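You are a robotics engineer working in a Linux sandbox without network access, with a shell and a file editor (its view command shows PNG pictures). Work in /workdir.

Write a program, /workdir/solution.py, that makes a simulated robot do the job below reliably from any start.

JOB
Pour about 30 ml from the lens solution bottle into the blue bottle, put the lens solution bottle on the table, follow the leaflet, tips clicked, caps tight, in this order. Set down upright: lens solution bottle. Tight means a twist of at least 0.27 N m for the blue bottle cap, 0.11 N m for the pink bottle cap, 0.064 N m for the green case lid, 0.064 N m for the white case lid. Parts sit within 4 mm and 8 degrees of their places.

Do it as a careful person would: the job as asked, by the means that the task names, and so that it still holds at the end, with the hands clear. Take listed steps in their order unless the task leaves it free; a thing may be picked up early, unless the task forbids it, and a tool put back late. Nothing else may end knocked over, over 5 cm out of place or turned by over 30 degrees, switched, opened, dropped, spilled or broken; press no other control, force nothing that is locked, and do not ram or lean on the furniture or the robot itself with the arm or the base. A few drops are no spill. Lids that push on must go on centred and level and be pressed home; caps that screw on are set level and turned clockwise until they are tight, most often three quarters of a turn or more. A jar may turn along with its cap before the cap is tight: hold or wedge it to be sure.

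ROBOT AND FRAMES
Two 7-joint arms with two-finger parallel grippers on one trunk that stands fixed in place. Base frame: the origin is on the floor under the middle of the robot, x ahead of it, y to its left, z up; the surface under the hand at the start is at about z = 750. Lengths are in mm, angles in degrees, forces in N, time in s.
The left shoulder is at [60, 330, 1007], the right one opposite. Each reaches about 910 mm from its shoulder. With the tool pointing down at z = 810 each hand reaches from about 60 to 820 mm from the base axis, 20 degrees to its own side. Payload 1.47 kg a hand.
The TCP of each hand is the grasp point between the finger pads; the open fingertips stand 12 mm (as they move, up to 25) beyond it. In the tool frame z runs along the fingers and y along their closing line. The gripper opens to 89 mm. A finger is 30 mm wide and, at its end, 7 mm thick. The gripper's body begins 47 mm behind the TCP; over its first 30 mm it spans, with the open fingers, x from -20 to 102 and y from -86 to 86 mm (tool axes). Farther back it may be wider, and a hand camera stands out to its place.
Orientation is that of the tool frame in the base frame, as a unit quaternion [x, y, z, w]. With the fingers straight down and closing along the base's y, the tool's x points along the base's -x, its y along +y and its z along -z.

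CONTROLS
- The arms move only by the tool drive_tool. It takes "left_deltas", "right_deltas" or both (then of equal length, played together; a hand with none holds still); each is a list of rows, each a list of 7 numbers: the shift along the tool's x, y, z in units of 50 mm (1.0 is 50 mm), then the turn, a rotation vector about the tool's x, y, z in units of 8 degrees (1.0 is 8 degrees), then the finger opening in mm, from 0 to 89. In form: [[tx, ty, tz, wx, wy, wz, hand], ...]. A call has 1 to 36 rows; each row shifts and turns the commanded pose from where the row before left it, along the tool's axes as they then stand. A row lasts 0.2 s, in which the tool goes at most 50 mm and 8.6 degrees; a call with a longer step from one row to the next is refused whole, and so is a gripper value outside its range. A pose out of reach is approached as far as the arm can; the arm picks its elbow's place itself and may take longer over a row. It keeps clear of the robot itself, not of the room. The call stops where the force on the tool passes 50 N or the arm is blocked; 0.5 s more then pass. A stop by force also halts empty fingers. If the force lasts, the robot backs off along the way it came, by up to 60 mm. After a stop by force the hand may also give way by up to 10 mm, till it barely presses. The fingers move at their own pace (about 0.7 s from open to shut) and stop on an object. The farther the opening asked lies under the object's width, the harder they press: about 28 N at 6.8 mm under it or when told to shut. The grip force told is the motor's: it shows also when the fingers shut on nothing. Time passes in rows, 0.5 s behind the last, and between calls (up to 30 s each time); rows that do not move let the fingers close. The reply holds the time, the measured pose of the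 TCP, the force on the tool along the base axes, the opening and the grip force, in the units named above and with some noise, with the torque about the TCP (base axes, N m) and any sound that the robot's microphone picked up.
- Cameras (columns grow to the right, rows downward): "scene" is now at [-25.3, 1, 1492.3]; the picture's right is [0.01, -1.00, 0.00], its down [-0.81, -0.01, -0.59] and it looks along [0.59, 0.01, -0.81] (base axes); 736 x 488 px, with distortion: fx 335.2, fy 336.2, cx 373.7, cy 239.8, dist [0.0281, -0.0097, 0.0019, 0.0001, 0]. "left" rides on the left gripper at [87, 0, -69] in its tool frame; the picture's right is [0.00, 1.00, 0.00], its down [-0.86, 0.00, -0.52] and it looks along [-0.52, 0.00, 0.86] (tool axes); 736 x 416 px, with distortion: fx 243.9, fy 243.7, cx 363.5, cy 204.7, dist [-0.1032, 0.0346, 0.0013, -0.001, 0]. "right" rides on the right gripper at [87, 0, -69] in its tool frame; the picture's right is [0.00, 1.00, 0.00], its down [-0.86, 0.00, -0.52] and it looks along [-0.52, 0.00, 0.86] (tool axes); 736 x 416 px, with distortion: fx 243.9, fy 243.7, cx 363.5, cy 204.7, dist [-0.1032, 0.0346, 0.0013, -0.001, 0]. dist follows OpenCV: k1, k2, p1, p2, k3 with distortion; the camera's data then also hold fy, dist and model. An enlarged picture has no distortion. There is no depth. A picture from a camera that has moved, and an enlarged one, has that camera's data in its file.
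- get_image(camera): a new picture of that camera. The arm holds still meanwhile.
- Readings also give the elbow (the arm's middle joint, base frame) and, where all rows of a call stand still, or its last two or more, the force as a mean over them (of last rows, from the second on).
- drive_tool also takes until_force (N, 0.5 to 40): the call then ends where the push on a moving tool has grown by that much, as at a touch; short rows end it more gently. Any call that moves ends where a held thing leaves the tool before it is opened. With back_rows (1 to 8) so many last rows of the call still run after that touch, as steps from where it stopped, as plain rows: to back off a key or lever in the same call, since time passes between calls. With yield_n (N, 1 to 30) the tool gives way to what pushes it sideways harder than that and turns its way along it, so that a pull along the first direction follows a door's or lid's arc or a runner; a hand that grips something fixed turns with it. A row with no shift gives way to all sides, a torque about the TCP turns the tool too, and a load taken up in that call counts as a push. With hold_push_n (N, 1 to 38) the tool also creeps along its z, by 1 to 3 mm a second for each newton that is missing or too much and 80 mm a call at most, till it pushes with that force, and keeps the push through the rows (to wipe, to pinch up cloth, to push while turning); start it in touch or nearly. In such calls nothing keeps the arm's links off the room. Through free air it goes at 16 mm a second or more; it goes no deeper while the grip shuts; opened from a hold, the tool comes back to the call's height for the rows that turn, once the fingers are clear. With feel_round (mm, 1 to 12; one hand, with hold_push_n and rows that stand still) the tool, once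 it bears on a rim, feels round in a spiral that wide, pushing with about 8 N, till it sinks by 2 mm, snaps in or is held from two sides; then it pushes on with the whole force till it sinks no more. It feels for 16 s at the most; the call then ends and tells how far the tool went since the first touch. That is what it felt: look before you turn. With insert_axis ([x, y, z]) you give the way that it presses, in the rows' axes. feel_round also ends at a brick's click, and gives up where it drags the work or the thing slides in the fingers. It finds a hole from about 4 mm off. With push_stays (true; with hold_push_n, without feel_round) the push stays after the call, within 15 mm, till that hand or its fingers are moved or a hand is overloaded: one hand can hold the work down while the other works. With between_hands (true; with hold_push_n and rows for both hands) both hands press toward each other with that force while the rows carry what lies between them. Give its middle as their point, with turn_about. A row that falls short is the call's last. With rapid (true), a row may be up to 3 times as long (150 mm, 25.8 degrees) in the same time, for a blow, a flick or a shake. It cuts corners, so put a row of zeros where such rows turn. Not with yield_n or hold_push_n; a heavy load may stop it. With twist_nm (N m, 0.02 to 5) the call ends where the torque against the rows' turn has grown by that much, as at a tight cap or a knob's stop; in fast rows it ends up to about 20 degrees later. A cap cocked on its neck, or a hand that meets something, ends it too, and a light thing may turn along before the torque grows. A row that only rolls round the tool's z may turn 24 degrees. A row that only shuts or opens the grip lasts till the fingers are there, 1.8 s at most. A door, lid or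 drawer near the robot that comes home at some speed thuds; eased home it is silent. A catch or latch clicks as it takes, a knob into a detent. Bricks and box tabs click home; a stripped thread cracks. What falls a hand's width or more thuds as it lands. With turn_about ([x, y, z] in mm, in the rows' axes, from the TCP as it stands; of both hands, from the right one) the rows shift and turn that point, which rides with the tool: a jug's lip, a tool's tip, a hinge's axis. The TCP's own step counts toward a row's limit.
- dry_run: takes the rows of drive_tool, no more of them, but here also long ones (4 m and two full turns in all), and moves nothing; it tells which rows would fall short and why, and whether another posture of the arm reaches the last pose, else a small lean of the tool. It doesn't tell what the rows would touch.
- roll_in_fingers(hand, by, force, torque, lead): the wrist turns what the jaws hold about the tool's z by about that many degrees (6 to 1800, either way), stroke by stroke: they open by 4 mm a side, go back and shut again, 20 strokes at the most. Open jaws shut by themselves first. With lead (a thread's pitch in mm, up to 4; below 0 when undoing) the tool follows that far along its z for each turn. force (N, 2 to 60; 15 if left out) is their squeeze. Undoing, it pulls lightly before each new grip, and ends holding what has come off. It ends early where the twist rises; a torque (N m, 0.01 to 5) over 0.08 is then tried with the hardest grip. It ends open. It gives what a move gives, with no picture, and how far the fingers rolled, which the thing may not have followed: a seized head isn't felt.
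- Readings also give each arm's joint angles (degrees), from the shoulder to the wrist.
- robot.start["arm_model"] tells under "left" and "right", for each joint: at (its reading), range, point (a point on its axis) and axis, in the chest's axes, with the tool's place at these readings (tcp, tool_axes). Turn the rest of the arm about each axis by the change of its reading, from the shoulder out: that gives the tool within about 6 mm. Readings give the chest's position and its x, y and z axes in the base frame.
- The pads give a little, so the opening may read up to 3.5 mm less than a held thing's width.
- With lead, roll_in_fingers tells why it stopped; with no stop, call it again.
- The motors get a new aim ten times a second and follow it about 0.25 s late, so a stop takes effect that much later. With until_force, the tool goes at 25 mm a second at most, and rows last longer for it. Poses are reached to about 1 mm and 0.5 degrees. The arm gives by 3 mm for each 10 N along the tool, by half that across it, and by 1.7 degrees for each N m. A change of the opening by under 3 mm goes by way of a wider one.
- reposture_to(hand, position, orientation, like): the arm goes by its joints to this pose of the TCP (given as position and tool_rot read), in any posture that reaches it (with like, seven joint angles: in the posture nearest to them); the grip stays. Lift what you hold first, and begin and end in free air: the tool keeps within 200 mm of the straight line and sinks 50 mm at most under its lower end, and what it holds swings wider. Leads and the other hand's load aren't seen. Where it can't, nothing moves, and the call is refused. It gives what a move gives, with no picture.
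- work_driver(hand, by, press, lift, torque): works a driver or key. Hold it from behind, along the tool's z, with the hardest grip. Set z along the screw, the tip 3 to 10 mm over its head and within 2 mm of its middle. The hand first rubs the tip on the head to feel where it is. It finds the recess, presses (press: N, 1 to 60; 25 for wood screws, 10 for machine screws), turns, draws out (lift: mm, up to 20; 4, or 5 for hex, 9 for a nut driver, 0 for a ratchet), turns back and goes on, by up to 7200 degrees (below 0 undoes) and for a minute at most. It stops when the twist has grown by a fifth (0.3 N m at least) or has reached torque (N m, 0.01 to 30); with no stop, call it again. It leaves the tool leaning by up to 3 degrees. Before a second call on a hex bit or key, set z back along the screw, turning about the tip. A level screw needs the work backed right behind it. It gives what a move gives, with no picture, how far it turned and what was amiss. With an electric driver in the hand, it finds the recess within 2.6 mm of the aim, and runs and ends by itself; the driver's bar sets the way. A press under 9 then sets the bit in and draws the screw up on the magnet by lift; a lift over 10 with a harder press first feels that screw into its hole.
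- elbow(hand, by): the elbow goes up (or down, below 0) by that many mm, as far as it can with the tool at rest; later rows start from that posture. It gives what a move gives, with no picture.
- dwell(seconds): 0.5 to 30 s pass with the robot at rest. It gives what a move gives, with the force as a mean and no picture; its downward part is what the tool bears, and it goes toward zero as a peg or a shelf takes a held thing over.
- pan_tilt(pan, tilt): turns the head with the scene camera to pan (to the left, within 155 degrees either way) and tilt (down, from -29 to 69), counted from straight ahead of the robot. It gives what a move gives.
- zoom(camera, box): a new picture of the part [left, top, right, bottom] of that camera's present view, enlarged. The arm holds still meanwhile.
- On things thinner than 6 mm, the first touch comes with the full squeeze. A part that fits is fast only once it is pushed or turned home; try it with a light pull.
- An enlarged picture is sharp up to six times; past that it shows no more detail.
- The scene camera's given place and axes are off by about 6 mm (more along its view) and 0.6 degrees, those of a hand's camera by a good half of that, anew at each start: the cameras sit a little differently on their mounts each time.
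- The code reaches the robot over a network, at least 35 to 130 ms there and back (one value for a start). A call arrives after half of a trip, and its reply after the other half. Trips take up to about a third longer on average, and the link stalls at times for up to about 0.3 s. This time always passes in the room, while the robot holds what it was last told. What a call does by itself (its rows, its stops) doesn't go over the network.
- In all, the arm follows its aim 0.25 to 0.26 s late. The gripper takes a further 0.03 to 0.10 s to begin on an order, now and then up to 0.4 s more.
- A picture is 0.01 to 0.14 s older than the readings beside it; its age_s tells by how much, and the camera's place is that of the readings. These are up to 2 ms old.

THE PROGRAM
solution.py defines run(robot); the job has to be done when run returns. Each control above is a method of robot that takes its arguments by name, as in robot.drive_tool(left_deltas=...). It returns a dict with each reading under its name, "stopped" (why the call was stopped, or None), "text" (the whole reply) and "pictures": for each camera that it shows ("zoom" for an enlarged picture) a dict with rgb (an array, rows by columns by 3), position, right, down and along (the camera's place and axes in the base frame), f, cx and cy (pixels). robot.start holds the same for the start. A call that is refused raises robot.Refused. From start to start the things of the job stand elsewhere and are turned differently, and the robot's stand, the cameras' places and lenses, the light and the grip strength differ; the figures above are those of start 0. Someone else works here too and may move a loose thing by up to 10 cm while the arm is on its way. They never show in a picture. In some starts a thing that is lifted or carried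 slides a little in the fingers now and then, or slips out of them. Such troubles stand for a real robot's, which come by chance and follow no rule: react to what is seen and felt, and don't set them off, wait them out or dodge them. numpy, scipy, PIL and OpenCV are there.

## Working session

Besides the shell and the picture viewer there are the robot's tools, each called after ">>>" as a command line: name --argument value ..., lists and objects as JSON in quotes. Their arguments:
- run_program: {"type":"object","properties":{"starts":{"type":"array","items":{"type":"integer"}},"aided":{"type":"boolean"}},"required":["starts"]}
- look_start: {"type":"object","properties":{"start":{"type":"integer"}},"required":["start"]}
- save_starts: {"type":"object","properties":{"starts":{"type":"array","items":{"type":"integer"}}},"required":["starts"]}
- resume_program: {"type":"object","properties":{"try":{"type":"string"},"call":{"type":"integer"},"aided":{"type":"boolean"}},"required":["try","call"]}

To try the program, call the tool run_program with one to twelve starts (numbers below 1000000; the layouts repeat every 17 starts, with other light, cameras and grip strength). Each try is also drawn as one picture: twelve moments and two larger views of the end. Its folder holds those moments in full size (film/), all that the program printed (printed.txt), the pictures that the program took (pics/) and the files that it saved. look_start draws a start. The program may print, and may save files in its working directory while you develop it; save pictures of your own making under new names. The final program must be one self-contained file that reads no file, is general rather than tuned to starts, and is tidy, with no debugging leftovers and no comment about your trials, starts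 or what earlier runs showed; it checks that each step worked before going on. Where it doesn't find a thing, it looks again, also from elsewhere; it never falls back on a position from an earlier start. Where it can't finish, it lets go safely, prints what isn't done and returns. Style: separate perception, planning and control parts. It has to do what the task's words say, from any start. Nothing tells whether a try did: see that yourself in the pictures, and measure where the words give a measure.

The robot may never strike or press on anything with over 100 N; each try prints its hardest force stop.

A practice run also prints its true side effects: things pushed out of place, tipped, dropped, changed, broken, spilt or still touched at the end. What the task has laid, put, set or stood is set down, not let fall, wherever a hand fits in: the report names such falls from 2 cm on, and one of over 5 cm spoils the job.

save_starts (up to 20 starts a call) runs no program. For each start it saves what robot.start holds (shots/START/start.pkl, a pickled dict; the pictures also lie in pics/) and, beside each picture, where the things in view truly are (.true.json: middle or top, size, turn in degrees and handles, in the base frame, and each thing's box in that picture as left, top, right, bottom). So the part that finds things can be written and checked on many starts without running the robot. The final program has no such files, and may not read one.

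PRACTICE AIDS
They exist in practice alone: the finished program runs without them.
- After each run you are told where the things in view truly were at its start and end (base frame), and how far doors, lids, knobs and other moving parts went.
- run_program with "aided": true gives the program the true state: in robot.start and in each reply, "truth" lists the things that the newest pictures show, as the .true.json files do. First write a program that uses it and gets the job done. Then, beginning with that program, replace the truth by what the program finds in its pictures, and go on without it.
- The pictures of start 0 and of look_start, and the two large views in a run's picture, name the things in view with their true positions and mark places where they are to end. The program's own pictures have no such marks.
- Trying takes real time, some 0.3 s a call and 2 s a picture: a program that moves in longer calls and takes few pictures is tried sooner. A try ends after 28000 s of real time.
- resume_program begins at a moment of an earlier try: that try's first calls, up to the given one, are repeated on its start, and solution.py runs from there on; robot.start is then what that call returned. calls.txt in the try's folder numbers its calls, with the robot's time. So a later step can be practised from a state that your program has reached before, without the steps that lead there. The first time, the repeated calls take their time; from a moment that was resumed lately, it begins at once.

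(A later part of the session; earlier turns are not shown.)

```bash
cd /workdir; cat src/b_fit.py src/b_level.py
```

```text
# =============================================================================
# Perception: pictures, and models fitted to their edges
# =============================================================================

# Weights of red, green and blue (the board being 1, 1, 1) that make a paint's step about 1.
PAINTS = {
    "blue": vec(-1.0, -1.0, 2.0), "pink": vec(1.8, -3.0, 1.2), "green": vec(-1.5, 2.5, -1.0),
    "white": vec(-2.0, 0, 4.0), "clear": vec(-0.5, 0, 4.5), "pale": vec(0, 0, 1.5),
    "dark": vec(-2.0, 0, 1.0), "hollow": vec(-2.0, -2.0, -2.0),
    "white cup": vec(-1.0, -1.0, -1.0), "green cup": vec(0, -4.0, 0),
}


@dataclass
class Camera:
    """What is known of a hand's camera: its colour cast and how it sits off its given place."""
    board_colour: np.ndarray = field(default_factory=lambda: np.ones(3))
    shift: np.ndarray = field(default_factory=lambda: np.zeros(3))
    twist: np.ndarray = field(default_factory=lambda: np.zeros(3))


class View:
    """A picture with its camera. Pixels that show the robot or a given thing count as unknown."""

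    def __init__(self, picture, camera, spheres=None):
        self.rgb, self.camera = picture["rgb"], camera
        self.given_eye = np.array(picture["position"], float)
        self.given_axes = np.array([picture[key] for key in ("right", "down", "along")], float)
        self.focal = vec(picture["f"], picture.get("fy", picture["f"]))
        self.centre = vec(picture["cx"], picture["cy"])
        self.distortion = np.array(picture.get("dist", np.zeros(5)), float)
        self.hidden = np.zeros(self.rgb.shape[:2], np.uint8)
        self.channels = {}
        if spheres is not None:
            self.hide_spheres(*spheres)

    @property
    def eye(self):
        return self.given_eye + self.camera.shift @ self.given_axes

    @property
    def axes(self):
        return rot_about(self.camera.twist).T @ self.given_axes

    def project(self, points):
        local = (points - self.eye) @ self.axes.T
        x, y = np.moveaxis(local[..., :2] / np.maximum(local[..., 2:], 1e-3), -1, 0)
        if self.distortion.any():
            k1, k2, p1, p2, k3 = self.distortion
            r2 = np.minimum(x * x + y * y, 9.0)
            gain = 1 + r2 * (k1 + r2 * (k2 + r2 * k3))
            x, y = (x * gain + 2 * p1 * x * y + p2 * (r2 + 2 * x * x),
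                    y * gain + 2 * p2 * x * y + p1 * (r2 + 2 * y * y))
        return np.clip(np.stack([x, y], -1) * self.focal + self.centre, -9999, 9999).astype(np.float32)

    def pixel_size(self, point):
        return float(self.axes[2] @ (point - self.eye)) / self.focal[0]

    def hide_spheres(self, centres, radii):
        height, width = self.hidden.shape
        pixels = np.mgrid[1.5:height:4, 1.5:width:4][::-1].transpose(1, 2, 0)
        matrix = np.array([[self.focal[0], 0, self.centre[0]], [0, self.focal[1], self.centre[1]], [0, 0, 1]])
        flat = cv2.undistortPoints(pixels.reshape(-1, 1, 2), matrix, self.distortion)[:, 0]
        rays = unit(np.column_stack([flat, np.ones(len(flat))])) @ self.axes
        offsets = centres - self.eye
        distances = np.linalg.norm(offsets, axis=1)
        outside = distances > radii + 12
        margin = 1.5 if self.camera.shift.any() else 6.0
        limits = np.sqrt(distances[outside] ** 2 - (radii[outside] + margin) ** 2)
        covered = (rays @ offsets[outside].T > limits).any(axis=1).reshape(pixels.shape[:2])
        self.hidden |= cv2.resize(covered.astype(np.uint8), (width, height), interpolation=cv2.INTER_NEAREST)

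    def without(self, things, margin=2.0):
        other = copy.copy(self)
        other.hidden, other.channels = self.hidden.copy(), {}
        for thing in things:
            size = self.pixel_size(thing.middle)
            if size * self.focal[0] > thing.shape.height:
                for solid in thing.shape.solids:
                    hull = cv2.convexHull(self.project(thing.at(solid))).astype(np.int32)
                    cv2.fillConvexPoly(other.hidden, hull, 1)
                    cv2.polylines(other.hidden, [hull], True, 1, max(1, int(2 * margin / size)))
        return other

    def sample(self, points, paint=None):
        """The colours, or one paint's strength, seen at points (a 2D array of them); NaN where unknown."""
        if paint not in self.channels:
            image = cv2.GaussianBlur(self.rgb.astype(np.float32), (0, 0), 0.7) / self.camera.board_colour
            if paint in ("blue", "pink", "green"):
                image /= 0.15 + image.mean(axis=2, keepdims=True)
            image = (image @ PAINTS[paint] if paint in PAINTS else image).astype(np.float32)
            image[self.hidden > 0] = np.nan
            self.channels[paint] = image
        return cv2.remap(self.channels[paint], self.project(points), None, cv2.INTER_LINEAR,
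                         borderMode=cv2.BORDER_CONSTANT, borderValue=(np.nan,) * 3)

    def alignment(self, points, normals):
        """How well the picture's lines, of whatever colour, run square to the normals at points: from -1 to 1."""
        if "lines" not in self.channels:
            image = np.log(self.rgb.astype(np.float32) + 20)
            dx, dy = (ndimage.gaussian_filter(image, (0.8, 0.8, 0), order) for order in ((0, 1, 0), (1, 0, 0)))
            xx, yy, xy = (ndimage.gaussian_filter(np.sum(a * b, axis=2), 1.2) for a, b in ((dx, dx), (dy, dy), (dx, dy)))
            self.channels["lines"] = np.dstack([xx - yy, 2 * xy]) / (xx + yy + 3e-4)[..., None]
        pixels = self.project(points)
        x, y = np.moveaxis(unit(self.project(points + 0.3 * np.cross(normals, unit(points - self.eye))) - pixels), -1, 0)
        lines = cv2.remap(self.channels["lines"], pixels, None, cv2.INTER_LINEAR)
        return lines[..., 0] * (y * y - x * x) - lines[..., 1] * 2 * x * y


def points_along(loop, eye, spacing):
    """Evenly spaced points on a convex loop, with outward normals square to the line of sight."""
    sides = np.roll(loop, -1, axis=0) - loop
    lengths = np.linalg.norm(np.cross(sides, unit(loop - eye)), axis=1) + 1e-9
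    ends = np.cumsum(lengths)
    count = max(8, round(ends[-1] / spacing))
    stations = (np.arange(count) + 0.5) * ends[-1] / count
    index = np.searchsorted(ends, stations)
    points = loop[index] + sides[index] * (1 - (ends[index] - stations) / lengths[index])[:, None]
    normals = unit(np.cross(sides[index], points - eye))
    return points, normals * np.sign(np.sum(normals * (points - loop.mean(axis=0)), axis=1))[:, None]


def silhouette(solids, eye, spacing):
    """Points and normals on the outline of a union of convex solids."""
    along = unit(np.vstack(solids).mean(axis=0) - eye)
    across = np.linalg.svd(along[None])[2][1:]

    def flat(points):
        return ((points - eye) @ across.T / ((points - eye) @ along)[:, None] * 1000).astype(np.float32)

    loops = [solid[cv2.convexHull(flat(solid), returnPoints=False)[:, 0]] for solid in solids]
    found = []
    for loop in loops:
        points, normals = points_along(loop, eye, spacing)
        keep = np.ones(len(points), bool)
        for other in loops:
            if other is not loop:
                hull = flat(other)
                keep &= [cv2.pointPolygonTest(hull, (float(u), float(v)), False) < 0 for u, v in flat(points + normals)]
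        found.append((points[keep], normals[keep]))
    return np.vstack([points for points, _ in found]), np.vstack([normals for _, normals in found])


def own_edges(thing, eye, density):
    shape = thing.shape
    spacing = shape.radius / 14 / density
    if shape is LEAFLET_FOOT:
        points = thing.at(np.linspace((0, -205, 0), (0, 205, 0), 42))
        return [(points, np.tile(-thing.R[:, 0], (len(points), 1)), thing.paint)]
    edges = []
    if shape.solids and shape is not CASE and (thing.paint != "white" or thing.lean > 45):
        points, normals = silhouette([thing.at(solid) for solid in shape.solids], eye, spacing)
        keep = (points - thing.p) @ thing.R[:, 2] > (shape.height if thing.name == "caddy" else thing.sunk) - 1
        edges.append((points[keep], normals[keep], thing.paint))
    if thing.lean <= 45:
        for loop, paint in shape.marks:
            if paint or thing.paint == "white":
                edges.append((*points_along(thing.at(loop), eye, min(spacing, 2.5 / density)), paint or "white"))
    return edges


def clear_of(columns, points, eye):
    """Which points an eye above them sees past some upright cylinders (x, y, radius, top)."""
    columns = np.reshape(columns, (-1, 4))
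    sight, to_axis = (eye - points)[:, None], columns[:, :2] - points[:, None, :2]
    to_top = (columns[:, 3] - points[:, 2:]) / sight[..., 2]
    nearest = np.clip(np.sum(sight[..., :2] * to_axis, axis=-1) / np.sum(sight[..., :2] ** 2, axis=-1), 0, to_top)
    gaps = np.linalg.norm(to_axis - nearest[..., None] * sight[..., :2], axis=-1) - columns[:, 2]
    return np.all((to_top <= 0) | (gaps > 2.0), axis=1)


def edges_of(thing, view, density=1.0):
    """The edges that a thing and its cargo would show: (points, outward normals, paint inside)."""
    cargo = {part: part.columns for part in (part.carried(thing.p, thing.R) for part in thing.cargo)}
    edges = []
    for part in (thing, *cargo):
        columns = [column for other in cargo if other is not part for column in cargo[other]]
        for points, normals, paint in own_edges(part, view.eye, density if part is thing else 0.4 * density):
            clear = clear_of(columns, points, view.eye) if columns else slice(None)
            edges.append((points[clear], normals[clear], paint))
    return [edge for edge in edges if len(edge[0])]


def square_grid(reach, step):
    line = np.arange(-math.floor(reach / step), math.floor(reach / step) + 1) * step
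    grid = np.array([(x, y, 0.0) for x in line for y in line])
    return grid[np.linalg.norm(grid, axis=1) <= reach]


def search(guesses, views, reach, step):
    """The guess and the level shift at which the edges stand out most."""
    shifts = square_grid(reach, step)
    best, best_score = guesses[0], -np.inf
    for guess in guesses:
        total, seen, count = np.zeros(len(shifts)), np.zeros(len(shifts)), 0
        for view in views:
            gap = max(0.8 * step, 1.2 * view.pixel_size(guess.middle))
            for points, normals, paint in edges_of(guess, view, 0.5):
                placed = points + shifts[:, None]
                steps = view.sample(placed - gap * normals, paint) - view.sample(placed + gap * normals, paint)
                total += np.nansum(np.clip(steps, -0.2, 0.6), axis=1)
                seen += np.isfinite(steps).sum(axis=1)
                count += len(points)
        scores = total / (seen + 0.25 * count + 1)
        if scores.max() > best_score:
            best, best_score = guess.moved(shifts[scores.argmax()]), scores.max()
    return replace(best, match=best_score / 0.48)


def measure_edges(thing, view, reach):
    """Points and normals of the edges in view, how far out each really lies, and how clear it is."""
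    pixel = view.pixel_size(thing.middle)
    step = max(0.5 * pixel, 0.1)
    half = max(2, round(max(0.35, 1.3 * pixel) / step))
    span = math.ceil(max(reach, 2 * pixel) / step) + half + 1
    offsets = np.arange(-span, span + 1) * step
    found = [(np.zeros((0, 3)), np.zeros((0, 3)), np.zeros(0), np.zeros(0))]
    for points, normals, paint in edges_of(thing, view):
        profiles = view.sample(points[:, None] + offsets[:, None] * normals[:, None], paint)
        known = np.isfinite(profiles).all(axis=1)
        kernel = np.concatenate([np.ones(half), [0], -np.ones(half)]) / half
        steps = ndimage.correlate1d(profiles[known], kernel, axis=1, mode="nearest")
        nearness = np.exp(-0.5 * (offsets / offsets[-1]) ** 2) * (np.abs(offsets) < offsets[-half - 1])
        peak = np.clip((steps * nearness).argmax(axis=1), 1, len(offsets) - 2)
        before, at, after = (steps[np.arange(len(peak)), peak + k] for k in (-1, 0, 1))
        fine = np.clip(0.5 * (after - before) / np.maximum(2 * at - before - after, 1e-6), -1, 1)
        found.append((points[known], normals[known], offsets[peak] + fine * step, np.clip(at / 0.3, 0, 1)))
    return [np.concatenate(column) for column in zip(*found)]


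def robust_solve(jacobian, misses, weights, scale, spreads, so_far):
    """Least squares that ignores outliers and keeps each unknown within about its spread."""
    change = np.zeros(jacobian.shape[1])
    prior = np.diag((0.5 / np.asarray(spreads, float)) ** 2)
    for _ in range(4):
        weighted = jacobian.T * weights ** 2 / (1 + ((misses - jacobian @ change) / scale) ** 2) ** 2
        change = np.linalg.solve(weighted @ jacobian + prior, weighted @ misses - prior @ so_far)
    return change


def motion_jacobian(points, normals, pivot):
    """How edges move out with a shift (mm) and a turn about a pivot (degrees)."""
    return np.hstack([normals, np.radians(np.cross(points - pivot, normals))])


def freedoms(shifts=(), turns=(), shift_spread=20.0, turn_spread=20.0):
    """Allowed motions, each a row of shift and turn that is scaled to its likely size."""
    rows = [[*(shift_spread * np.asarray(axis)), 0, 0, 0] for axis in shifts]
    return np.array(rows + [[0, 0, 0, *(turn_spread * np.asarray(axis))] for axis in turns], float)


def refine(thing, views, motions=None, reach=2.5):
    """Fits a thing's pose to the edges near its outline; by default it stays on its support."""
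    if motions is None:
        motions = freedoms(np.eye(3)[:2], [] if thing.shape.round and thing.lean < 5 else [UP])
    so_far, match = np.zeros(len(motions)), 0.0
    for share in (1.0, 1.0, 0.6, 0.4, 0.4):
        columns = zip(*(measure_edges(thing, view, share * reach) for view in views))
        points, normals, misses, weights = (np.concatenate(column) for column in columns)
        if len(points) < 10:
            return replace(thing, match=0.0)
        close = max(0.6, 0.7 * np.mean([view.pixel_size(thing.middle) for view in views]))
        match = np.mean(weights * (np.abs(misses) < close))
        jacobian = motion_jacobian(points, normals, thing.middle) @ motions.T
        change = robust_solve(jacobian, misses, weights, max(close, 0.6 * share * reach), np.ones(len(motions)), so_far)
        so_far += change
        thing = thing.moved(*(change @ motions).reshape(2, 3))
    return replace(thing, match=match)


def calibrate(camera, views, caddy):
    """Finds how a camera sits on its hand from views of the caddy; returns the caddy."""
    own = np.eye(6)[[0, 1, 2, 5]]
    spreads = [30, 30, 3, 30, 3, 3, 3, 0.4, 0.4, 0.4]
    found = [refine(search([caddy.moved(0, (0, 0, turn)) for turn in (-3, 0, 3)], [view], 12, 1.5), [view])
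             for view in views]
    so_far = np.concatenate([np.zeros(4), camera.shift, camera.twist])
    for turn in range(6):
        rows, all_misses, all_weights = [], [], []
        for view, alone in zip(views, found):
            points, normals, misses, weights = measure_edges(caddy if turn else alone, view, 1.2)
            if not turn:
                modelled = caddy.at((points - alone.p) @ alone.R)
                misses = misses + np.sum((points - modelled) * normals, axis=1)
            by_camera = motion_jacobian(points, normals, view.eye).reshape(-1, 2, 3) @ view.given_axes.T
            rows.append(np.hstack([motion_jacobian(points, normals, caddy.middle) @ own.T, -by_camera.reshape(-1, 6)]))
            all_misses.append(misses)
            all_weights.append(weights)
        change = robust_solve(np.vstack(rows), np.concatenate(all_misses), np.concatenate(all_weights),
                              0.5 if turn else 20.0, spreads, so_far)
        so_far += change
        caddy = caddy.moved(change[:3], change[3] * UP)
        camera.shift, camera.twist = so_far[4:7].copy(), so_far[7:].copy()
    return refine(caddy, views)


# =============================================================================
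# Perception: the liquid in the blue bottle
# =============================================================================

LEVELS = np.arange(8.0, 54.0, 0.5)
INNER_RADIUS, INNER_FLOOR = 16.8, 1.7


def far_wall(view, bottle):
    """The colours seen on the inside of the bottle's far wall, by level and round the wall."""
    away = azimuth(bottle.p - view.eye)
    arc = np.array([INNER_RADIUS * bearing(away + angle) for angle in np.linspace(-45, 45, 31)])
    return view.sample(bottle.p + arc + LEVELS[:, None, None] * UP)


def volume_risen_to(before, after):
    """The ml up to the level below which the far wall has changed its look; 0 if there is no such level."""
    change = np.linalg.norm(after - before * np.nanmedian(after[-20:] / before[-20:]), axis=-1)
    changed = np.nan_to_num(np.clip(np.nanmedian(change, axis=1) / 0.2, 0, 1))
    steps = sum(ndimage.correlate1d(changed, np.repeat([0.5, -0.5], span) / span, mode="nearest") for span in (4, 12))
    above = np.cumsum(changed[::-1])[::-1] / np.arange(len(changed), 0, -1)
    best = np.argmax(steps - above)
    if steps[best] < 0.24:
        return 0.0
    return math.pi * INNER_RADIUS ** 2 * (LEVELS[best] - INNER_FLOOR) / 1000
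```

```bash
cd /workdir; cat src/b_survey.py
```

```text
# =============================================================================
# Perception: what stands where
# =============================================================================

TABLE_HEIGHT = 750.0
MAP_STEP = 4.0
MAP = np.mgrid[190:870:MAP_STEP, -640:680:MAP_STEP, 0:1].transpose(1, 2, 3, 0)[:, :, 0]


@dataclass
class World:
    """The board, the leaflet behind it, the bare table top, other people's clutter and the parts last seen.

    seated: the names of the parts that sit in the caddy and go where it goes, in the order of their seating.
    attempt: how often the present step has failed, which makes the plans vary.
    """
    board: Thing
    leaflet: Thing
    on_table: np.ndarray = None
    wood: np.ndarray = None
    covered: np.ndarray = None
    clutter: list = field(default_factory=list)
    things: dict = field(default_factory=dict)
    seated: list = field(default_factory=list)
    attempt: int = 0

    @property
    def table_height(self):
        return self.board.p[2] - BOARD_THICKNESS

    def inside_board(self, points):
        """How far points lie inside the board's edge."""
        return np.min((165, 320) - np.abs((points - self.board.p) @ self.board.R)[..., :2], axis=-1)

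    def off_leaflet(self, points):
        """At least how far points are from the leaflet and its stand."""
        behind, aside, height = np.moveaxis((points - self.leaflet.p) @ self.leaflet.R, -1, 0)
        lean = math.radians(LEAFLET_LEAN)
        return np.max([height * math.sin(lean) - behind * math.cos(lean), np.abs(aside) - 230,
                       height - LEAFLET_HEIGHT, behind - 220], axis=0)

    def support(self, points, margin=0.0):
        return np.where(self.inside_board(points) > -margin, self.board.p[2], self.table_height)

    def others(self, *names):
        return [thing for name, thing in self.things.items() if name not in names]

    def room_round(self, points, *ignored):
        """How far points are from the nearest part."""
        columns = np.array([column for thing in self.others(*ignored) for column in thing.columns] + [(0, 0, 0, 0)])
        return (np.linalg.norm(points[..., None, :2] - columns[:, :2], axis=-1) - columns[:, 2]).min(axis=-1)

    def model(self, name):
        """A part as it looks now, at the origin."""
        thing = Thing.named(name, np.zeros(3))
        if name != "caddy" or not self.seated:
            return thing
        caddy = self.things[name]
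        cargo = tuple(self.things[seated].seen_from(caddy.p, caddy.R) for seated in self.seated)
        return replace(thing, shape=caddy.shape, cargo=cargo)

    def in_its_seat(self, name):
        seat, thing = SEATS[name], self.model(name)
        base = self.things[seat.base]
        return replace(thing, p=base.at(seat.place), R=rot_z(base.yaw), match=1.0,
                       sunk=0.0 if thing.shape in (CAP, LID) else seat.depth)

    def update(self, thing):
        """Notes where a part is; the caddy takes its contents along."""
        self.things[thing.name] = replace(thing, cargo=())
        for name in self.seated if thing.name == "caddy" else ():
            seated = self.in_its_seat(name)
            self.things[name] = replace(seated, p=at_height(seated.p, self.things[name].p[2]))
        return thing

    def doubt(self, name):
        """Notes that a part was not seen at its place; if it was seated, the caddy may have gone."""
        for doubted in {name, "caddy" if name in self.seated else name}:
            self.things[doubted] = replace(self.things[doubted], match=0.0)

    def note_seated(self, name, seated=True):
        if seated:
            self.things[name] = self.in_its_seat(name)
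            self.seated.append(name)
        else:
            self.seated.remove(name)
            del self.things[name]
        self.things["caddy"] = replace(self.things["caddy"], shape=caddy_with(self.seated))


def board_colour(views):
    """The usual colour of the pale things that lie in front of the robot."""
    middle = MAP[(np.abs(MAP[..., 0] - 440) < 150) & (np.abs(MAP[..., 1] + 40) < 260)] + TABLE_HEIGHT * UP
    pixels = np.vstack([cv2.remap(view.rgb, view.project(middle[None]), None, cv2.INTER_NEAREST)[0] for view in views])
    pale = pixels[pixels[:, 2] > 0.5 * pixels[:, 0]]
    return np.median(pale[pale[:, 1] > 0.6 * np.percentile(pale[:, 1], 80)], axis=0)


def looks_like(colours, sample):
    """Where maps of colours have the tint that is usual in a sample region, be it under some white sheen."""
    tints = colours[..., 1:] / (colours[..., :1] + 0.02)
    usual = np.nanmedian(tints[:, sample], axis=(0, 1))
    return np.any([np.all(np.abs(tints - usual - sheen * (1 - usual)) < (0.09, 0.15), axis=-1)
                   for sheen in (0.0, 0.1, 0.2)], axis=0)


def find_workplace(views):
    """Finds the board, the leaflet's foot and the bare wood."""
    board = Thing("board", BOARD, "pale", vec(450, -40, TABLE_HEIGHT + BOARD_THICKNESS))
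    board = search([board.moved(0, turn * UP) for turn in range(-16, 17, 4)], views[1::2], 230, 14)
    board = refine(search([board.moved(0, turn * UP) for turn in range(-3, 4)], views, 20, 3), views, reach=5)
    foot = Thing("leaflet", LEAFLET_FOOT, "pale", at_height(board.at(vec(240, 0, 0)), TABLE_HEIGHT), board.R)
    behind = [view.without([board], 8) for view in views]
    guesses = [foot.moved(vec(0, side, 0), turn * UP) for turn in range(-24, 25, 2) for side in (-100, 0, 100)]
    foot = search(guesses, behind, 72, 6)
    world = World(board, foot)
    colours = np.array([view.sample(MAP + TABLE_HEIGHT * UP) for view in views])
    wood = ndimage.binary_closing(looks_like(colours, np.abs(world.inside_board(MAP) + 20) < 10).any(axis=0))
    pieces = ndimage.label(ndimage.binary_opening(wood | (world.inside_board(MAP) > -12), iterations=3))[0]
    table = pieces == np.median(pieces[world.inside_board(MAP) > 0])
    hull = cv2.convexHull(np.argwhere(table)[:, ::-1].astype(np.int32))
    world.on_table = cv2.fillConvexPoly(np.zeros(table.shape, np.uint8), hull, 1) > 0
    world.wood = wood & world.on_table
    world.covered = ~wood & world.on_table & (np.isfinite(colours[..., 0]).sum(axis=0) > 1)
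    return world


def find_clutter(world):
    """Columns over whatever stands on the table and is no part of the job; wide things count as tall."""
    ground = MAP + world.table_height * UP
    covered = world.covered & (world.inside_board(MAP) < -12) & (world.off_leaflet(ground) > 10)
    for thing in world.others():
        covered &= np.linalg.norm((MAP - thing.p)[..., :2], axis=-1) > thing.shape.radius + 0.3 * thing.shape.height + 8
    pieces, count = ndimage.label(ndimage.binary_opening(covered, iterations=2))
    depth = MAP_STEP * ndimage.distance_transform_edt(pieces)
    heights = [45.0 if depth[pieces == piece].max(initial=0) < 30 else 180.0 for piece in range(count + 1)]
    return [(*MAP[row, column, :2], 17.0, world.table_height + heights[pieces[row, column]])
            for row, column in np.argwhere(pieces) if row % 5 == 0 and column % 5 == 0]


def likeness(colours, paint):
    """How well colours fit a paint, from 0 to 1."""
    light = colours.mean(axis=-1)
    red, green, blue = np.moveaxis(colours, -1, 0) / (light + 0.05)
    cool = np.minimum(9 * (blue - red) - 0.2, 3.5 - 4 * np.abs(blue - red) - 5 * np.abs(red + blue - 2 * green))
    tests = {
        "blue": lambda: np.minimum(4 * (blue - green) - 0.4, 6 * (green - red)),
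        "pink": lambda: np.minimum(5 * (0.6 * red + 0.4 * blue - green), np.minimum(1 + 3 * (red - blue), 6 * (blue - green))),
        "green": lambda: 5 * (green - np.maximum(red, blue)),
        "dark": lambda: np.minimum(cool, 6 * (0.8 - light)),
        "white": lambda: np.minimum(cool, 5 * (light - 0.7)),
        "clear": lambda: 3 * (blue - 0.3),
    }
    return np.clip(tests[paint](), 0, 1)


def blobs(views, paint, z, radius, allowed, count):
    """The places at a height where a paint stands out most from what lies round it, and by how much."""
    layers = np.sort([likeness(view.sample(MAP + z * UP), paint) for view in views], axis=0)
    known = np.isfinite(layers).sum(axis=0)
    fused = np.nan_to_num(np.take_along_axis(layers, (np.maximum(known - 1, 0) // 3)[None], axis=0)[0])
    smooth = ndimage.gaussian_filter(fused, 0.4 * radius / MAP_STEP)
    ring = np.round(circle((1.5 * radius + 8) / MAP_STEP, 0, count=8)[:, :2]).astype(int)
    around = np.sort([np.roll(smooth, step, axis=(0, 1)) for step in ring], axis=0)[-3]
    strength = np.where(allowed, smooth - around, 0.0)
    peaks = (strength > 0.08) & (strength == ndimage.maximum_filter(strength, int(2 * radius / MAP_STEP) + 1))
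    return sorted(zip(MAP[peaks], strength[peaks]), key=lambda blob: -blob[1])[:count]


def upright_guesses(name, place, world):
    """The part standing with its coloured piece at a place, turned every way that matters."""
    thing = replace(world.model(name), p=at_height(place, world.support(place)))
    if thing.shape.round:
        return [thing]
    anchor = CUPS["green"] if thing.shape is CASE else np.zeros(3)
    return [replace(thing, p=thing.p - rot_z(yaw) @ anchor, R=rot_z(yaw)) for yaw in range(0, 360, 8)]


def lying_guesses(name, place, world):
    shape = PARTS[name][0]
    turns = [(rot_z(yaw) @ rot_y(tilt), height) for tilt, height in shape.rests
             for yaw in (range(0, 360, 15) if tilt < 180 else [0])]
    return [Thing.named(name, at_height(place, world.support(place) + height) - shape.height / 2 * R[:, 2], R)
            for R, height in turns]


def candidates(name, views, world, allowed):
    """Likely poses of a part in wide views, each with a score."""
    shape, paint = PARTS[name]
    allowed = allowed & (world.inside_board(MAP) > (-330 if shape is LENS_BOTTLE else -150))
    radius = {"caddy": 48.0, "case": 12.0}.get(name, shape.radius)
    places = blobs(views, paint, world.board.p[2] + min(shape.height / 2, 20), radius, allowed, 6 if shape.round else 3)
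    reach, step = max(14.0, 0.27 * shape.height), 2.0 + radius / 40
    if name == "caddy":
        places, reach, step = places[:2], shape.radius, 4.0
    found = [(search(upright_guesses(name, place, world), views, reach, step), strength) for place, strength in places]
    if shape.rests and all(thing.match < 0.6 for thing, _ in found):
        lying = [(search(lying_guesses(name, place, world), views, reach, step), strength) for place, strength in places[:3]]
        found += [(replace(thing, match=thing.match - 0.1), strength) for thing, strength in lying]
    return [(thing.match + 0.2 * strength, thing) for thing, strength in found if thing.match > 0.3]


def find_parts(names, views, world):
    """Puts the named parts into the world where wide views show them; what is not seen stays where it was."""
    allowed = world.on_table & (world.off_leaflet(MAP + world.table_height * UP) > 10)
    carried = world.seated if "caddy" in names else ()
    scored = [(0.55 if thing.match else 0.0, thing) for thing in world.others() if thing.name in names]
    free = allowed & (world.room_round(MAP, *names, *carried) > 4)
    for name in names:
        scored += candidates(name, views, world, free)
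    missing = set(names)
    for _, thing in sorted(scored, key=lambda entry: (entry[1].name != "caddy", -entry[0])):
        ignored = (*missing, *carried) if "caddy" in missing else missing
        if thing.name in missing and world.room_round(thing.middle, *ignored) > 0.5 * min(thing.shape.radius, 18):
            missing.remove(thing.name)
            old = world.things.get(thing.name)
            in_place = old and old.match and flat_distance(old.middle, thing.middle) < 10
            if thing is not old and not (in_place and abs(old.lean - thing.lean) > 20):
                world.update(refine(thing, views, reach=4))
    for name in missing - {"caddy"}:
        world.things.pop(name, None)


def free_spots(world, near, radius, on_board, *ignored):
    """Places where a thing of this radius has room to stand, those nearest to a wished place first."""
    if on_board:
        room = world.inside_board(MAP)
    else:
        room = MAP_STEP * ndimage.distance_transform_edt(world.wood & (world.inside_board(MAP) < 0))
    spots = MAP[::4, ::4][room[::4, ::4] > radius]
    spots = spots[world.room_round(spots, *ignored) > radius + 12]
    order = np.argsort(np.linalg.norm((spots - near)[:, :2], axis=1))
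    return [at_height(spot, world.support(spot)) for spot in spots[order]]


def unobstructed(view, thing, others):
    """The view without the things that may hide a part of this one."""
    reach = np.linalg.norm(thing.middle - view.eye)
    return view.without([other for other in others if other.top[2] > thing.p[2] + 9 and other.name != "caddy"
                         and np.linalg.norm(other.top - view.eye) < reach + 0.5 * thing.shape.radius])


def locate(thing, views, reach):
    """A part close to where it is expected, fitted to near views."""
    turns = (0,) if thing.shape.round and thing.lean < 5 else (-8, -4, 0, 4, 8) if reach > 5 else (0,)
    coarse = search([thing.moved(0, turn * UP) for turn in turns], views, reach, 1.0 if reach < 10 else 1.5)
    return refine(coarse, views)


def right_way_up(thing, views):
    """A cap or lid has much the same outline on either end; if it is upturned, its hollow is darker than its rim."""
    if thing.shape not in (CAP, LID) or (thing.fallen and not thing.upturned):
        return thing
    rings = thing.middle + np.array([circle(radius, thing.shape.height / 2) for radius in (11.6, 14.3)])
    inner, outer = np.hstack([view.sample(rings).mean(axis=-1) for view in views])
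    hollow = np.sum(inner < 0.78 * outer) > np.sum(inner >= 0.78 * outer)
    return thing if hollow == thing.upturned else thing.moved(0, (0, 180, 0))


def fits_by_rest(thing, views, reach, world):
    """A loose part fitted in each of the ways in which it can stand or lie."""
    rests = {}
    for guess in upright_guesses(thing.name, thing.middle, world) + lying_guesses(thing.name, thing.middle, world):
        rests.setdefault(round(guess.lean), []).append(guess)
    return [right_way_up(refine(search(guesses, views, reach, 1.5), views), views) for guesses in rests.values()]


def locate_loose(thing, views, reach, world):
    """As locate, for a part that may stand or lie otherwise than it seemed."""
    found = right_way_up(locate(thing, views, reach), views)
    others = fits_by_rest(thing, views, reach, world) if found.match < 0.8 else []
    return max([found, *others], key=lambda fit: fit.match + 0.05 * (fit is found) + 0.1 * (not fit.fallen))


def locate_by_cup(case, colour, view, reach):
    """The case, shifted so that one of its cups is just where a near view shows it."""
    cup = Thing("cup", CUP_RIMS[colour], colour, case.at(CUPS[colour]))
    found = locate(cup, [view], reach)
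    return replace(case.moved(found.p - cup.p), match=found.match)


def top_patterns(thing, view, slides):
    """The tints seen on a part's top if it lay lower by each of some lengths, as unit vectors."""
    colours = view.sample(thing.at(square_grid(12, 0.6) + thing.shape.height * UP) - slides[:, None, None] * UP)
    tints = np.ma.masked_invalid(colours / (colours.mean(axis=-1, keepdims=True) + 0.05))
    return unit((tints - tints.mean(axis=1, keepdims=True)).filled(0.0).reshape(len(slides), -1))


def as_first_held(held, view):
    """How a part that has just been gripped appears to sit; later views of it are compared with this."""
    held = refine(held, [view], freedoms(np.eye(3), np.eye(3)[:2], 0.5, 1.0))
    if held.paint == "white" and not held.fallen:
        return replace(held, match=1.0, pattern=top_patterns(held, view, np.zeros(1))[0])
    return held


def slid_down(held, view):
    """A held part fitted to a view by letting it slide straight down between the pads; the case may also swivel."""
    if held.pattern is not None:
        slides = np.arange(-8.0, 10.0, 0.25)
        scores = top_patterns(held, view, slides) @ held.pattern
        return replace(held.moved(-slides[scores.argmax()] * UP), match=scores.max())
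    swivels, axes = ([0], []) if held.shape.round else (range(-15, 16, 3), [UP])
    guesses = [held.moved(-slide * UP, swivel * UP) for slide in range(-3, 18) for swivel in swivels]
    return refine(search(guesses, [view], 0.0, 1.0), [view], freedoms([UP], axes))


def track_glass(held, view, R):
    """The held lens bottle fitted to the thin lines of its outline; it may slide and swing between the pads."""
    for step, reach, swings, slides in ((1.0, 14.0, range(-15, 16, 3), (0, 18, 36)), (0.35, 1.5, range(-2, 3), (0,))):
        shifts, found = square_grid(reach, step) @ R.T[[0, 2, 1]], []
        for swing, slide in itertools.product(swings, slides):
            guess = held.moved(0, swing * R[:, 1])
            guess = guess.moved(held.top - guess.top - slide * UP)
            points, normals = silhouette([guess.at(solid) for solid in held.shape.solids], view.eye, 2.0)
            clear = (points - guess.p) @ guess.R[:, 2] > 60
            rim, rim_normals = points_along(guess.at(circle(11, held.shape.height)), view.eye, 1.0)
            scores = view.alignment(np.vstack([points[clear], rim]) + shifts[:, None],
                                    np.vstack([normals[clear], rim_normals])).mean(axis=1)
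            found.append(replace(guess.moved(shifts[scores.argmax()]), match=scores.max()))
        held = max(found, key=lambda guess: guess.match)
    return held
```

```bash
cd /workdir; cat src/c_reach.py
```

```text
# =============================================================================
# Planning: where an arm can go
# =============================================================================

TRAVEL_HEIGHT = 970.0
ARM_LENGTH, WRIST_OFFSET, WRIST_LENGTH = 632.0, 76.0, 247.0


class Chain:
    """An arm's kinematics. Like the robot's controller, it follows the tool by the least joint motion."""

    def __init__(self, start, name):
        model, origin, axes = start["arm_model"][name], start["chest position"], np.array(start["chest axes"])
        self.name = name
        self.readings = vec(*model["at"])
        self.points = origin + np.array([*model["point"], model["tcp"]]) @ axes
        self.axes = unit(np.array(model["axis"]) @ axes)
        self.tool = (np.array(model["tool_axes"]) @ axes).T
        self.low, self.high = np.array(model["range"]).T + [[8], [-8]]
        self.low[3] = 36.0  # The elbow is straight at 23 degrees.

    def forward(self, joints):
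        """Points on the joints' axes with the TCP last, the axes, and the tool's orientation."""
        turns = rot_about(self.axes * (joints - self.readings)[:, None])
        frames = np.array(list(itertools.accumulate(turns, np.matmul)))
        links = np.einsum("nij,nj->ni", frames, np.diff(self.points, axis=0))
        points = np.cumsum(np.vstack([self.points[0], links]), axis=0)
        return points, np.einsum("nij,nj->ni", frames, self.axes), frames[-1] @ self.tool

    def track(self, joints, pose):
        """The joints that take the tool on to a nearby pose; None if it is out of reach."""
        goal = pose.R
        for _ in range(6):
            points, axes, R = self.forward(joints)
            error = np.concatenate([(pose.p - points[-1]) / 300, np.radians(R @ turn_between(R, goal))])
            if np.linalg.norm(error) < 0.004:
                return joints
            jacobian = np.vstack([np.cross(axes, points[-1] - points[:-1]).T / 300, axes.T])
            change = np.degrees(jacobian.T @ np.linalg.solve(jacobian @ jacobian.T + 1e-4 * np.eye(6), error))
            joints = joints + change * min(1.0, 30.0 / np.abs(change).max())
        return None

    def slack(self, joints):
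        return np.minimum(joints - self.low, self.high - joints)

    def spheres(self, joints):
        """Centres and radii of spheres that fill the wrist, the forearm and the upper arm."""
        points, axes, _ = self.forward(joints)
        shoulder, elbow, wrist = points[0], points[3], points[4]
        bend = wrist + 0.55 * axes[4] * (axes[4] @ (elbow - wrist))
        centres = np.vstack([wrist + np.outer((-42, 0, 42), axes[5]), np.linspace(wrist, bend, 5)[1:],
                             np.linspace(bend, elbow, 4)[1:], np.linspace(elbow, shoulder, 4)[1:]])
        return centres, np.repeat([58.0, 56.0, 62.0, 70.0], [3, 4, 3, 3])


@dataclass(frozen=True, eq=False)
class Stance:
    """An arm at a pose, with its fingers' opening and what they hold (in the tool frame).

    shortfall: where the arm really stands so, a function that asks the robot what speaks against a path.
    """
    chain: Chain
    pose: Pose
    joints: np.ndarray
    width: float
    load: Thing = None
    shortfall: Callable = None

    def spheres(self):
        centres, radii = hand_spheres(round(self.width))
        if self.load:
            surface = self.load.at(self.load.shape.surface)
            centres, radii = np.vstack([centres, surface]), np.concatenate([radii, np.full(len(surface), 0.5)])
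        centres = self.pose.p + centres @ self.pose.R.T
        if self.joints is None:
            return centres, radii
        arm_centres, arm_radii = self.chain.spheres(self.joints)
        return np.vstack([centres, arm_centres]), np.concatenate([radii, arm_radii])

    def berth(self):
        """The spheres that the other arm has to stay out of; the robot wants much room round elbow and shoulder."""
        centres, radii = self.spheres()
        radii[-6:] += (8, 8, 8, 20, 20, 40)
        return centres, radii

    def second_to_move(self):
        """The stance for plans in which the other arm will have gone from where the robot now knows it to be."""
        def shortfall(path):
            reason = self.shortfall and self.shortfall(path)
            return None if not reason or "other arm" in reason else reason
        return replace(self, shortfall=shortfall)

    def facing(self, poses):
        """The same poses, their headings changed by whole turns to suit the last joint."""
        middle = np.mean([pose.heading for pose in poses])
        turns = wrap(middle, azimuth(poses[-1].p - SHOULDER[self.chain.name])) - middle
        return [pose.turned(turns) for pose in poses]

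    def within_reach(self, pose):
        """A pose in the air, drawn toward the shoulder by as much as an upright hand falls short of it."""
        offset = pose.backed(WRIST_LENGTH).p - SHOULDER[self.chain.name]
        beyond = math.hypot(*offset[:2]) - WRIST_OFFSET - math.sqrt(max(ARM_LENGTH ** 2 - offset[2] ** 2, 0.0))
        return pose.shifted(-beyond * bearing(azimuth(offset))) if beyond > 0 else pose

    def along(self, path, step, turn, strict=True):
        """The stances on the way along a path; the last is None if the arm cannot follow."""
        stance, least = self, np.minimum(self.chain.slack(self.joints) - 1.0, 0.0)
        for goal in path:
            start = stance.pose
            spin = abs(goal.heading - start.heading) + abs(goal.tilt - start.tilt)
            count = math.ceil(max(np.linalg.norm(goal.p - start.p) / step, spin / turn))
            for index in range(1, count + 1):
                pose = start.toward(goal, index / count)
                joints = self.chain.track(stance.joints, pose)
                if joints is None or (strict and np.any(self.chain.slack(joints) < least)):
                    yield None
                    return
                stance = replace(stance, pose=pose, joints=joints, shortfall=None)
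                yield stance

    def roughly_at(self, path, stride):
        """The stance at a path's end, found in long strides; None if it is out of reach."""
        end = [self, *self.along(path, stride, stride / 4, strict=False)][-1]
        return end if end and self.chain.slack(end.joints).min() > -3 else None

    def strain(self):
        """A cost that grows near the joints' limits."""
        return float(np.sum(np.maximum(1 - self.chain.slack(self.joints) / 25, 0) ** 2))


class Room:
    """What an arm has to keep clear of: the table, things on it, the leaflet and the other arm."""

    def __init__(self, world, other, ignored=()):
        self.world, self.other = world, other.berth()
        columns = [(*shoulder[:2], 62.0, 900.0) for shoulder in SHOULDER.values()]
        if world:
            columns += [column for thing in world.others(*ignored) for column in thing.columns] + world.clutter
        self.columns = np.array(columns)

    def gaps(self, stance):
        """The least distance to each column, the table, the leaflet and the other arm."""
        centres, radii = stance.spheres()
        gaps = np.full(len(self.columns) + 3, 60.0)
        low = centres[:, 2] - radii < self.columns[:, 3].max() + 20
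        if low.any():
            flat = distance.cdist(centres[low, :2], self.columns[:, :2]) - self.columns[:, 2]
            above = centres[low, 2:] - self.columns[:, 3]
            outside = np.hypot(np.maximum(flat, 0), np.maximum(above, 0))
            gaps[:-3] = (outside + np.minimum(np.maximum(flat, above), 0) - radii[low, None]).min(axis=0)
        if self.world:
            gaps[-3] = (centres[:, 2] - radii - self.world.support(centres, radii / 3)).min()
            gaps[-2] = (self.world.off_leaflet(centres) - radii).min() - 8
        gaps[-1] = (distance.cdist(centres, self.other[0]) - radii[:, None] - self.other[1]).min() - 4
        return gaps


def crowding(gaps):
    """A cost that grows as things come close."""
    return float(np.sum(np.sort(np.maximum(1 - gaps / 20, 0) ** 2)[-8:]))


@dataclass(frozen=True, eq=False)
class Course:
    """A way (path) to the first of some working poses, the opening there, and the stance at the end."""
    path: list
    poses: list
    width: float
    end: Stance
    cost: float


def walk(stance, path, room, margin):
    """The stance at a path's end; None if it is out of reach or passes closer to something than its ends."""
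    stances = [stance, *stance.along(path, 20.0, 8.0)]
    if stances[-1] is None:
        return None
    needed = np.minimum(np.minimum(room.gaps(stance), np.maximum(room.gaps(stances[-1]), 1.0)) - 0.5, margin)
    return stances[-1] if all(np.all(room.gaps(between) >= needed) for between in stances) else None


def route(stance, goal, level, detour):
    """Up, over and down. An empty hand travels hanging from its wrist; a detour leads round the shoulder."""
    up, over = (stance.within_reach(pose.at_height(level)) if pose.p[2] < level else pose for pose in (stance.pose, goal))
    first, last = up, over
    if not stance.load:
        first, last = (stance.within_reach(Pose(at_height(pose.backed(200).p, pose.p[2]), pose.heading)) for pose in (up, over))
    middle = first.toward(last, 0.5)
    middle = middle.shifted(detour * bearing(azimuth(middle.backed(200).p - SHOULDER[stance.chain.name])))
    return [up, first, *[middle][:detour], last, over, goal]


def courses(stance, options, room, lowest=TRAVEL_HEIGHT, **at_work):
    """The options (cost, working poses) that the arm can carry out, the most promising first.

    at_work: the opening or load that the hand has at the working poses, if they are not its present ones.
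    """
    working, ranked = replace(stance, **at_work), []
    attempt = room.world.attempt if room.world else 0
    chance = np.random.default_rng(attempt)
    for cost, poses in options:
        if all(room.gaps(replace(working, pose=pose, joints=None)).min() > 0 for pose in poses[::-1]):
            poses = stance.facing(poses)
            if len(poses) > 1 and np.linalg.norm(stance.within_reach(poses[0]).p - poses[0].p) < 20:
                poses[0] = stance.within_reach(poses[0])
            first = working.roughly_at(route(stance, poses[0], lowest, 60)[2:], 240.0 if len(options) > 8 else 40.0)
            keys = [first, *first.along(poses[1:], 200.0, 60.0)] if first else [None]
            gaps = keys[-1] and np.min([room.gaps(key) for key in keys], axis=0)
            if keys[-1] and gaps.min() > 0:
                cost += crowding(gaps) + first.strain() + keys[-1].strain() + chance.uniform(0, 0.3 * attempt)
                ranked.append((cost + abs(poses[0].heading - stance.pose.heading) / 1000, poses, first))
    for cost, poses, first in sorted(ranked, key=lambda entry: entry[0]):
        for detour, rise in itertools.product((0, 90, 180), (0, 45, 110, 180)) if walk(first, poses, room, 0.5) else ():
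            path = route(stance, poses[0], lowest + rise, detour)
            there = walk(stance, path, room, 10.0)
            end = there and walk(replace(there, **at_work), poses, room, 0.5)
            if end and not (stance.shortfall and stance.shortfall(path + poses[1:])):
                yield Course(path, poses, end.width, end, cost)
                break


def best_course(*arguments, **options):
    return next(courses(*arguments, **options), None)
```

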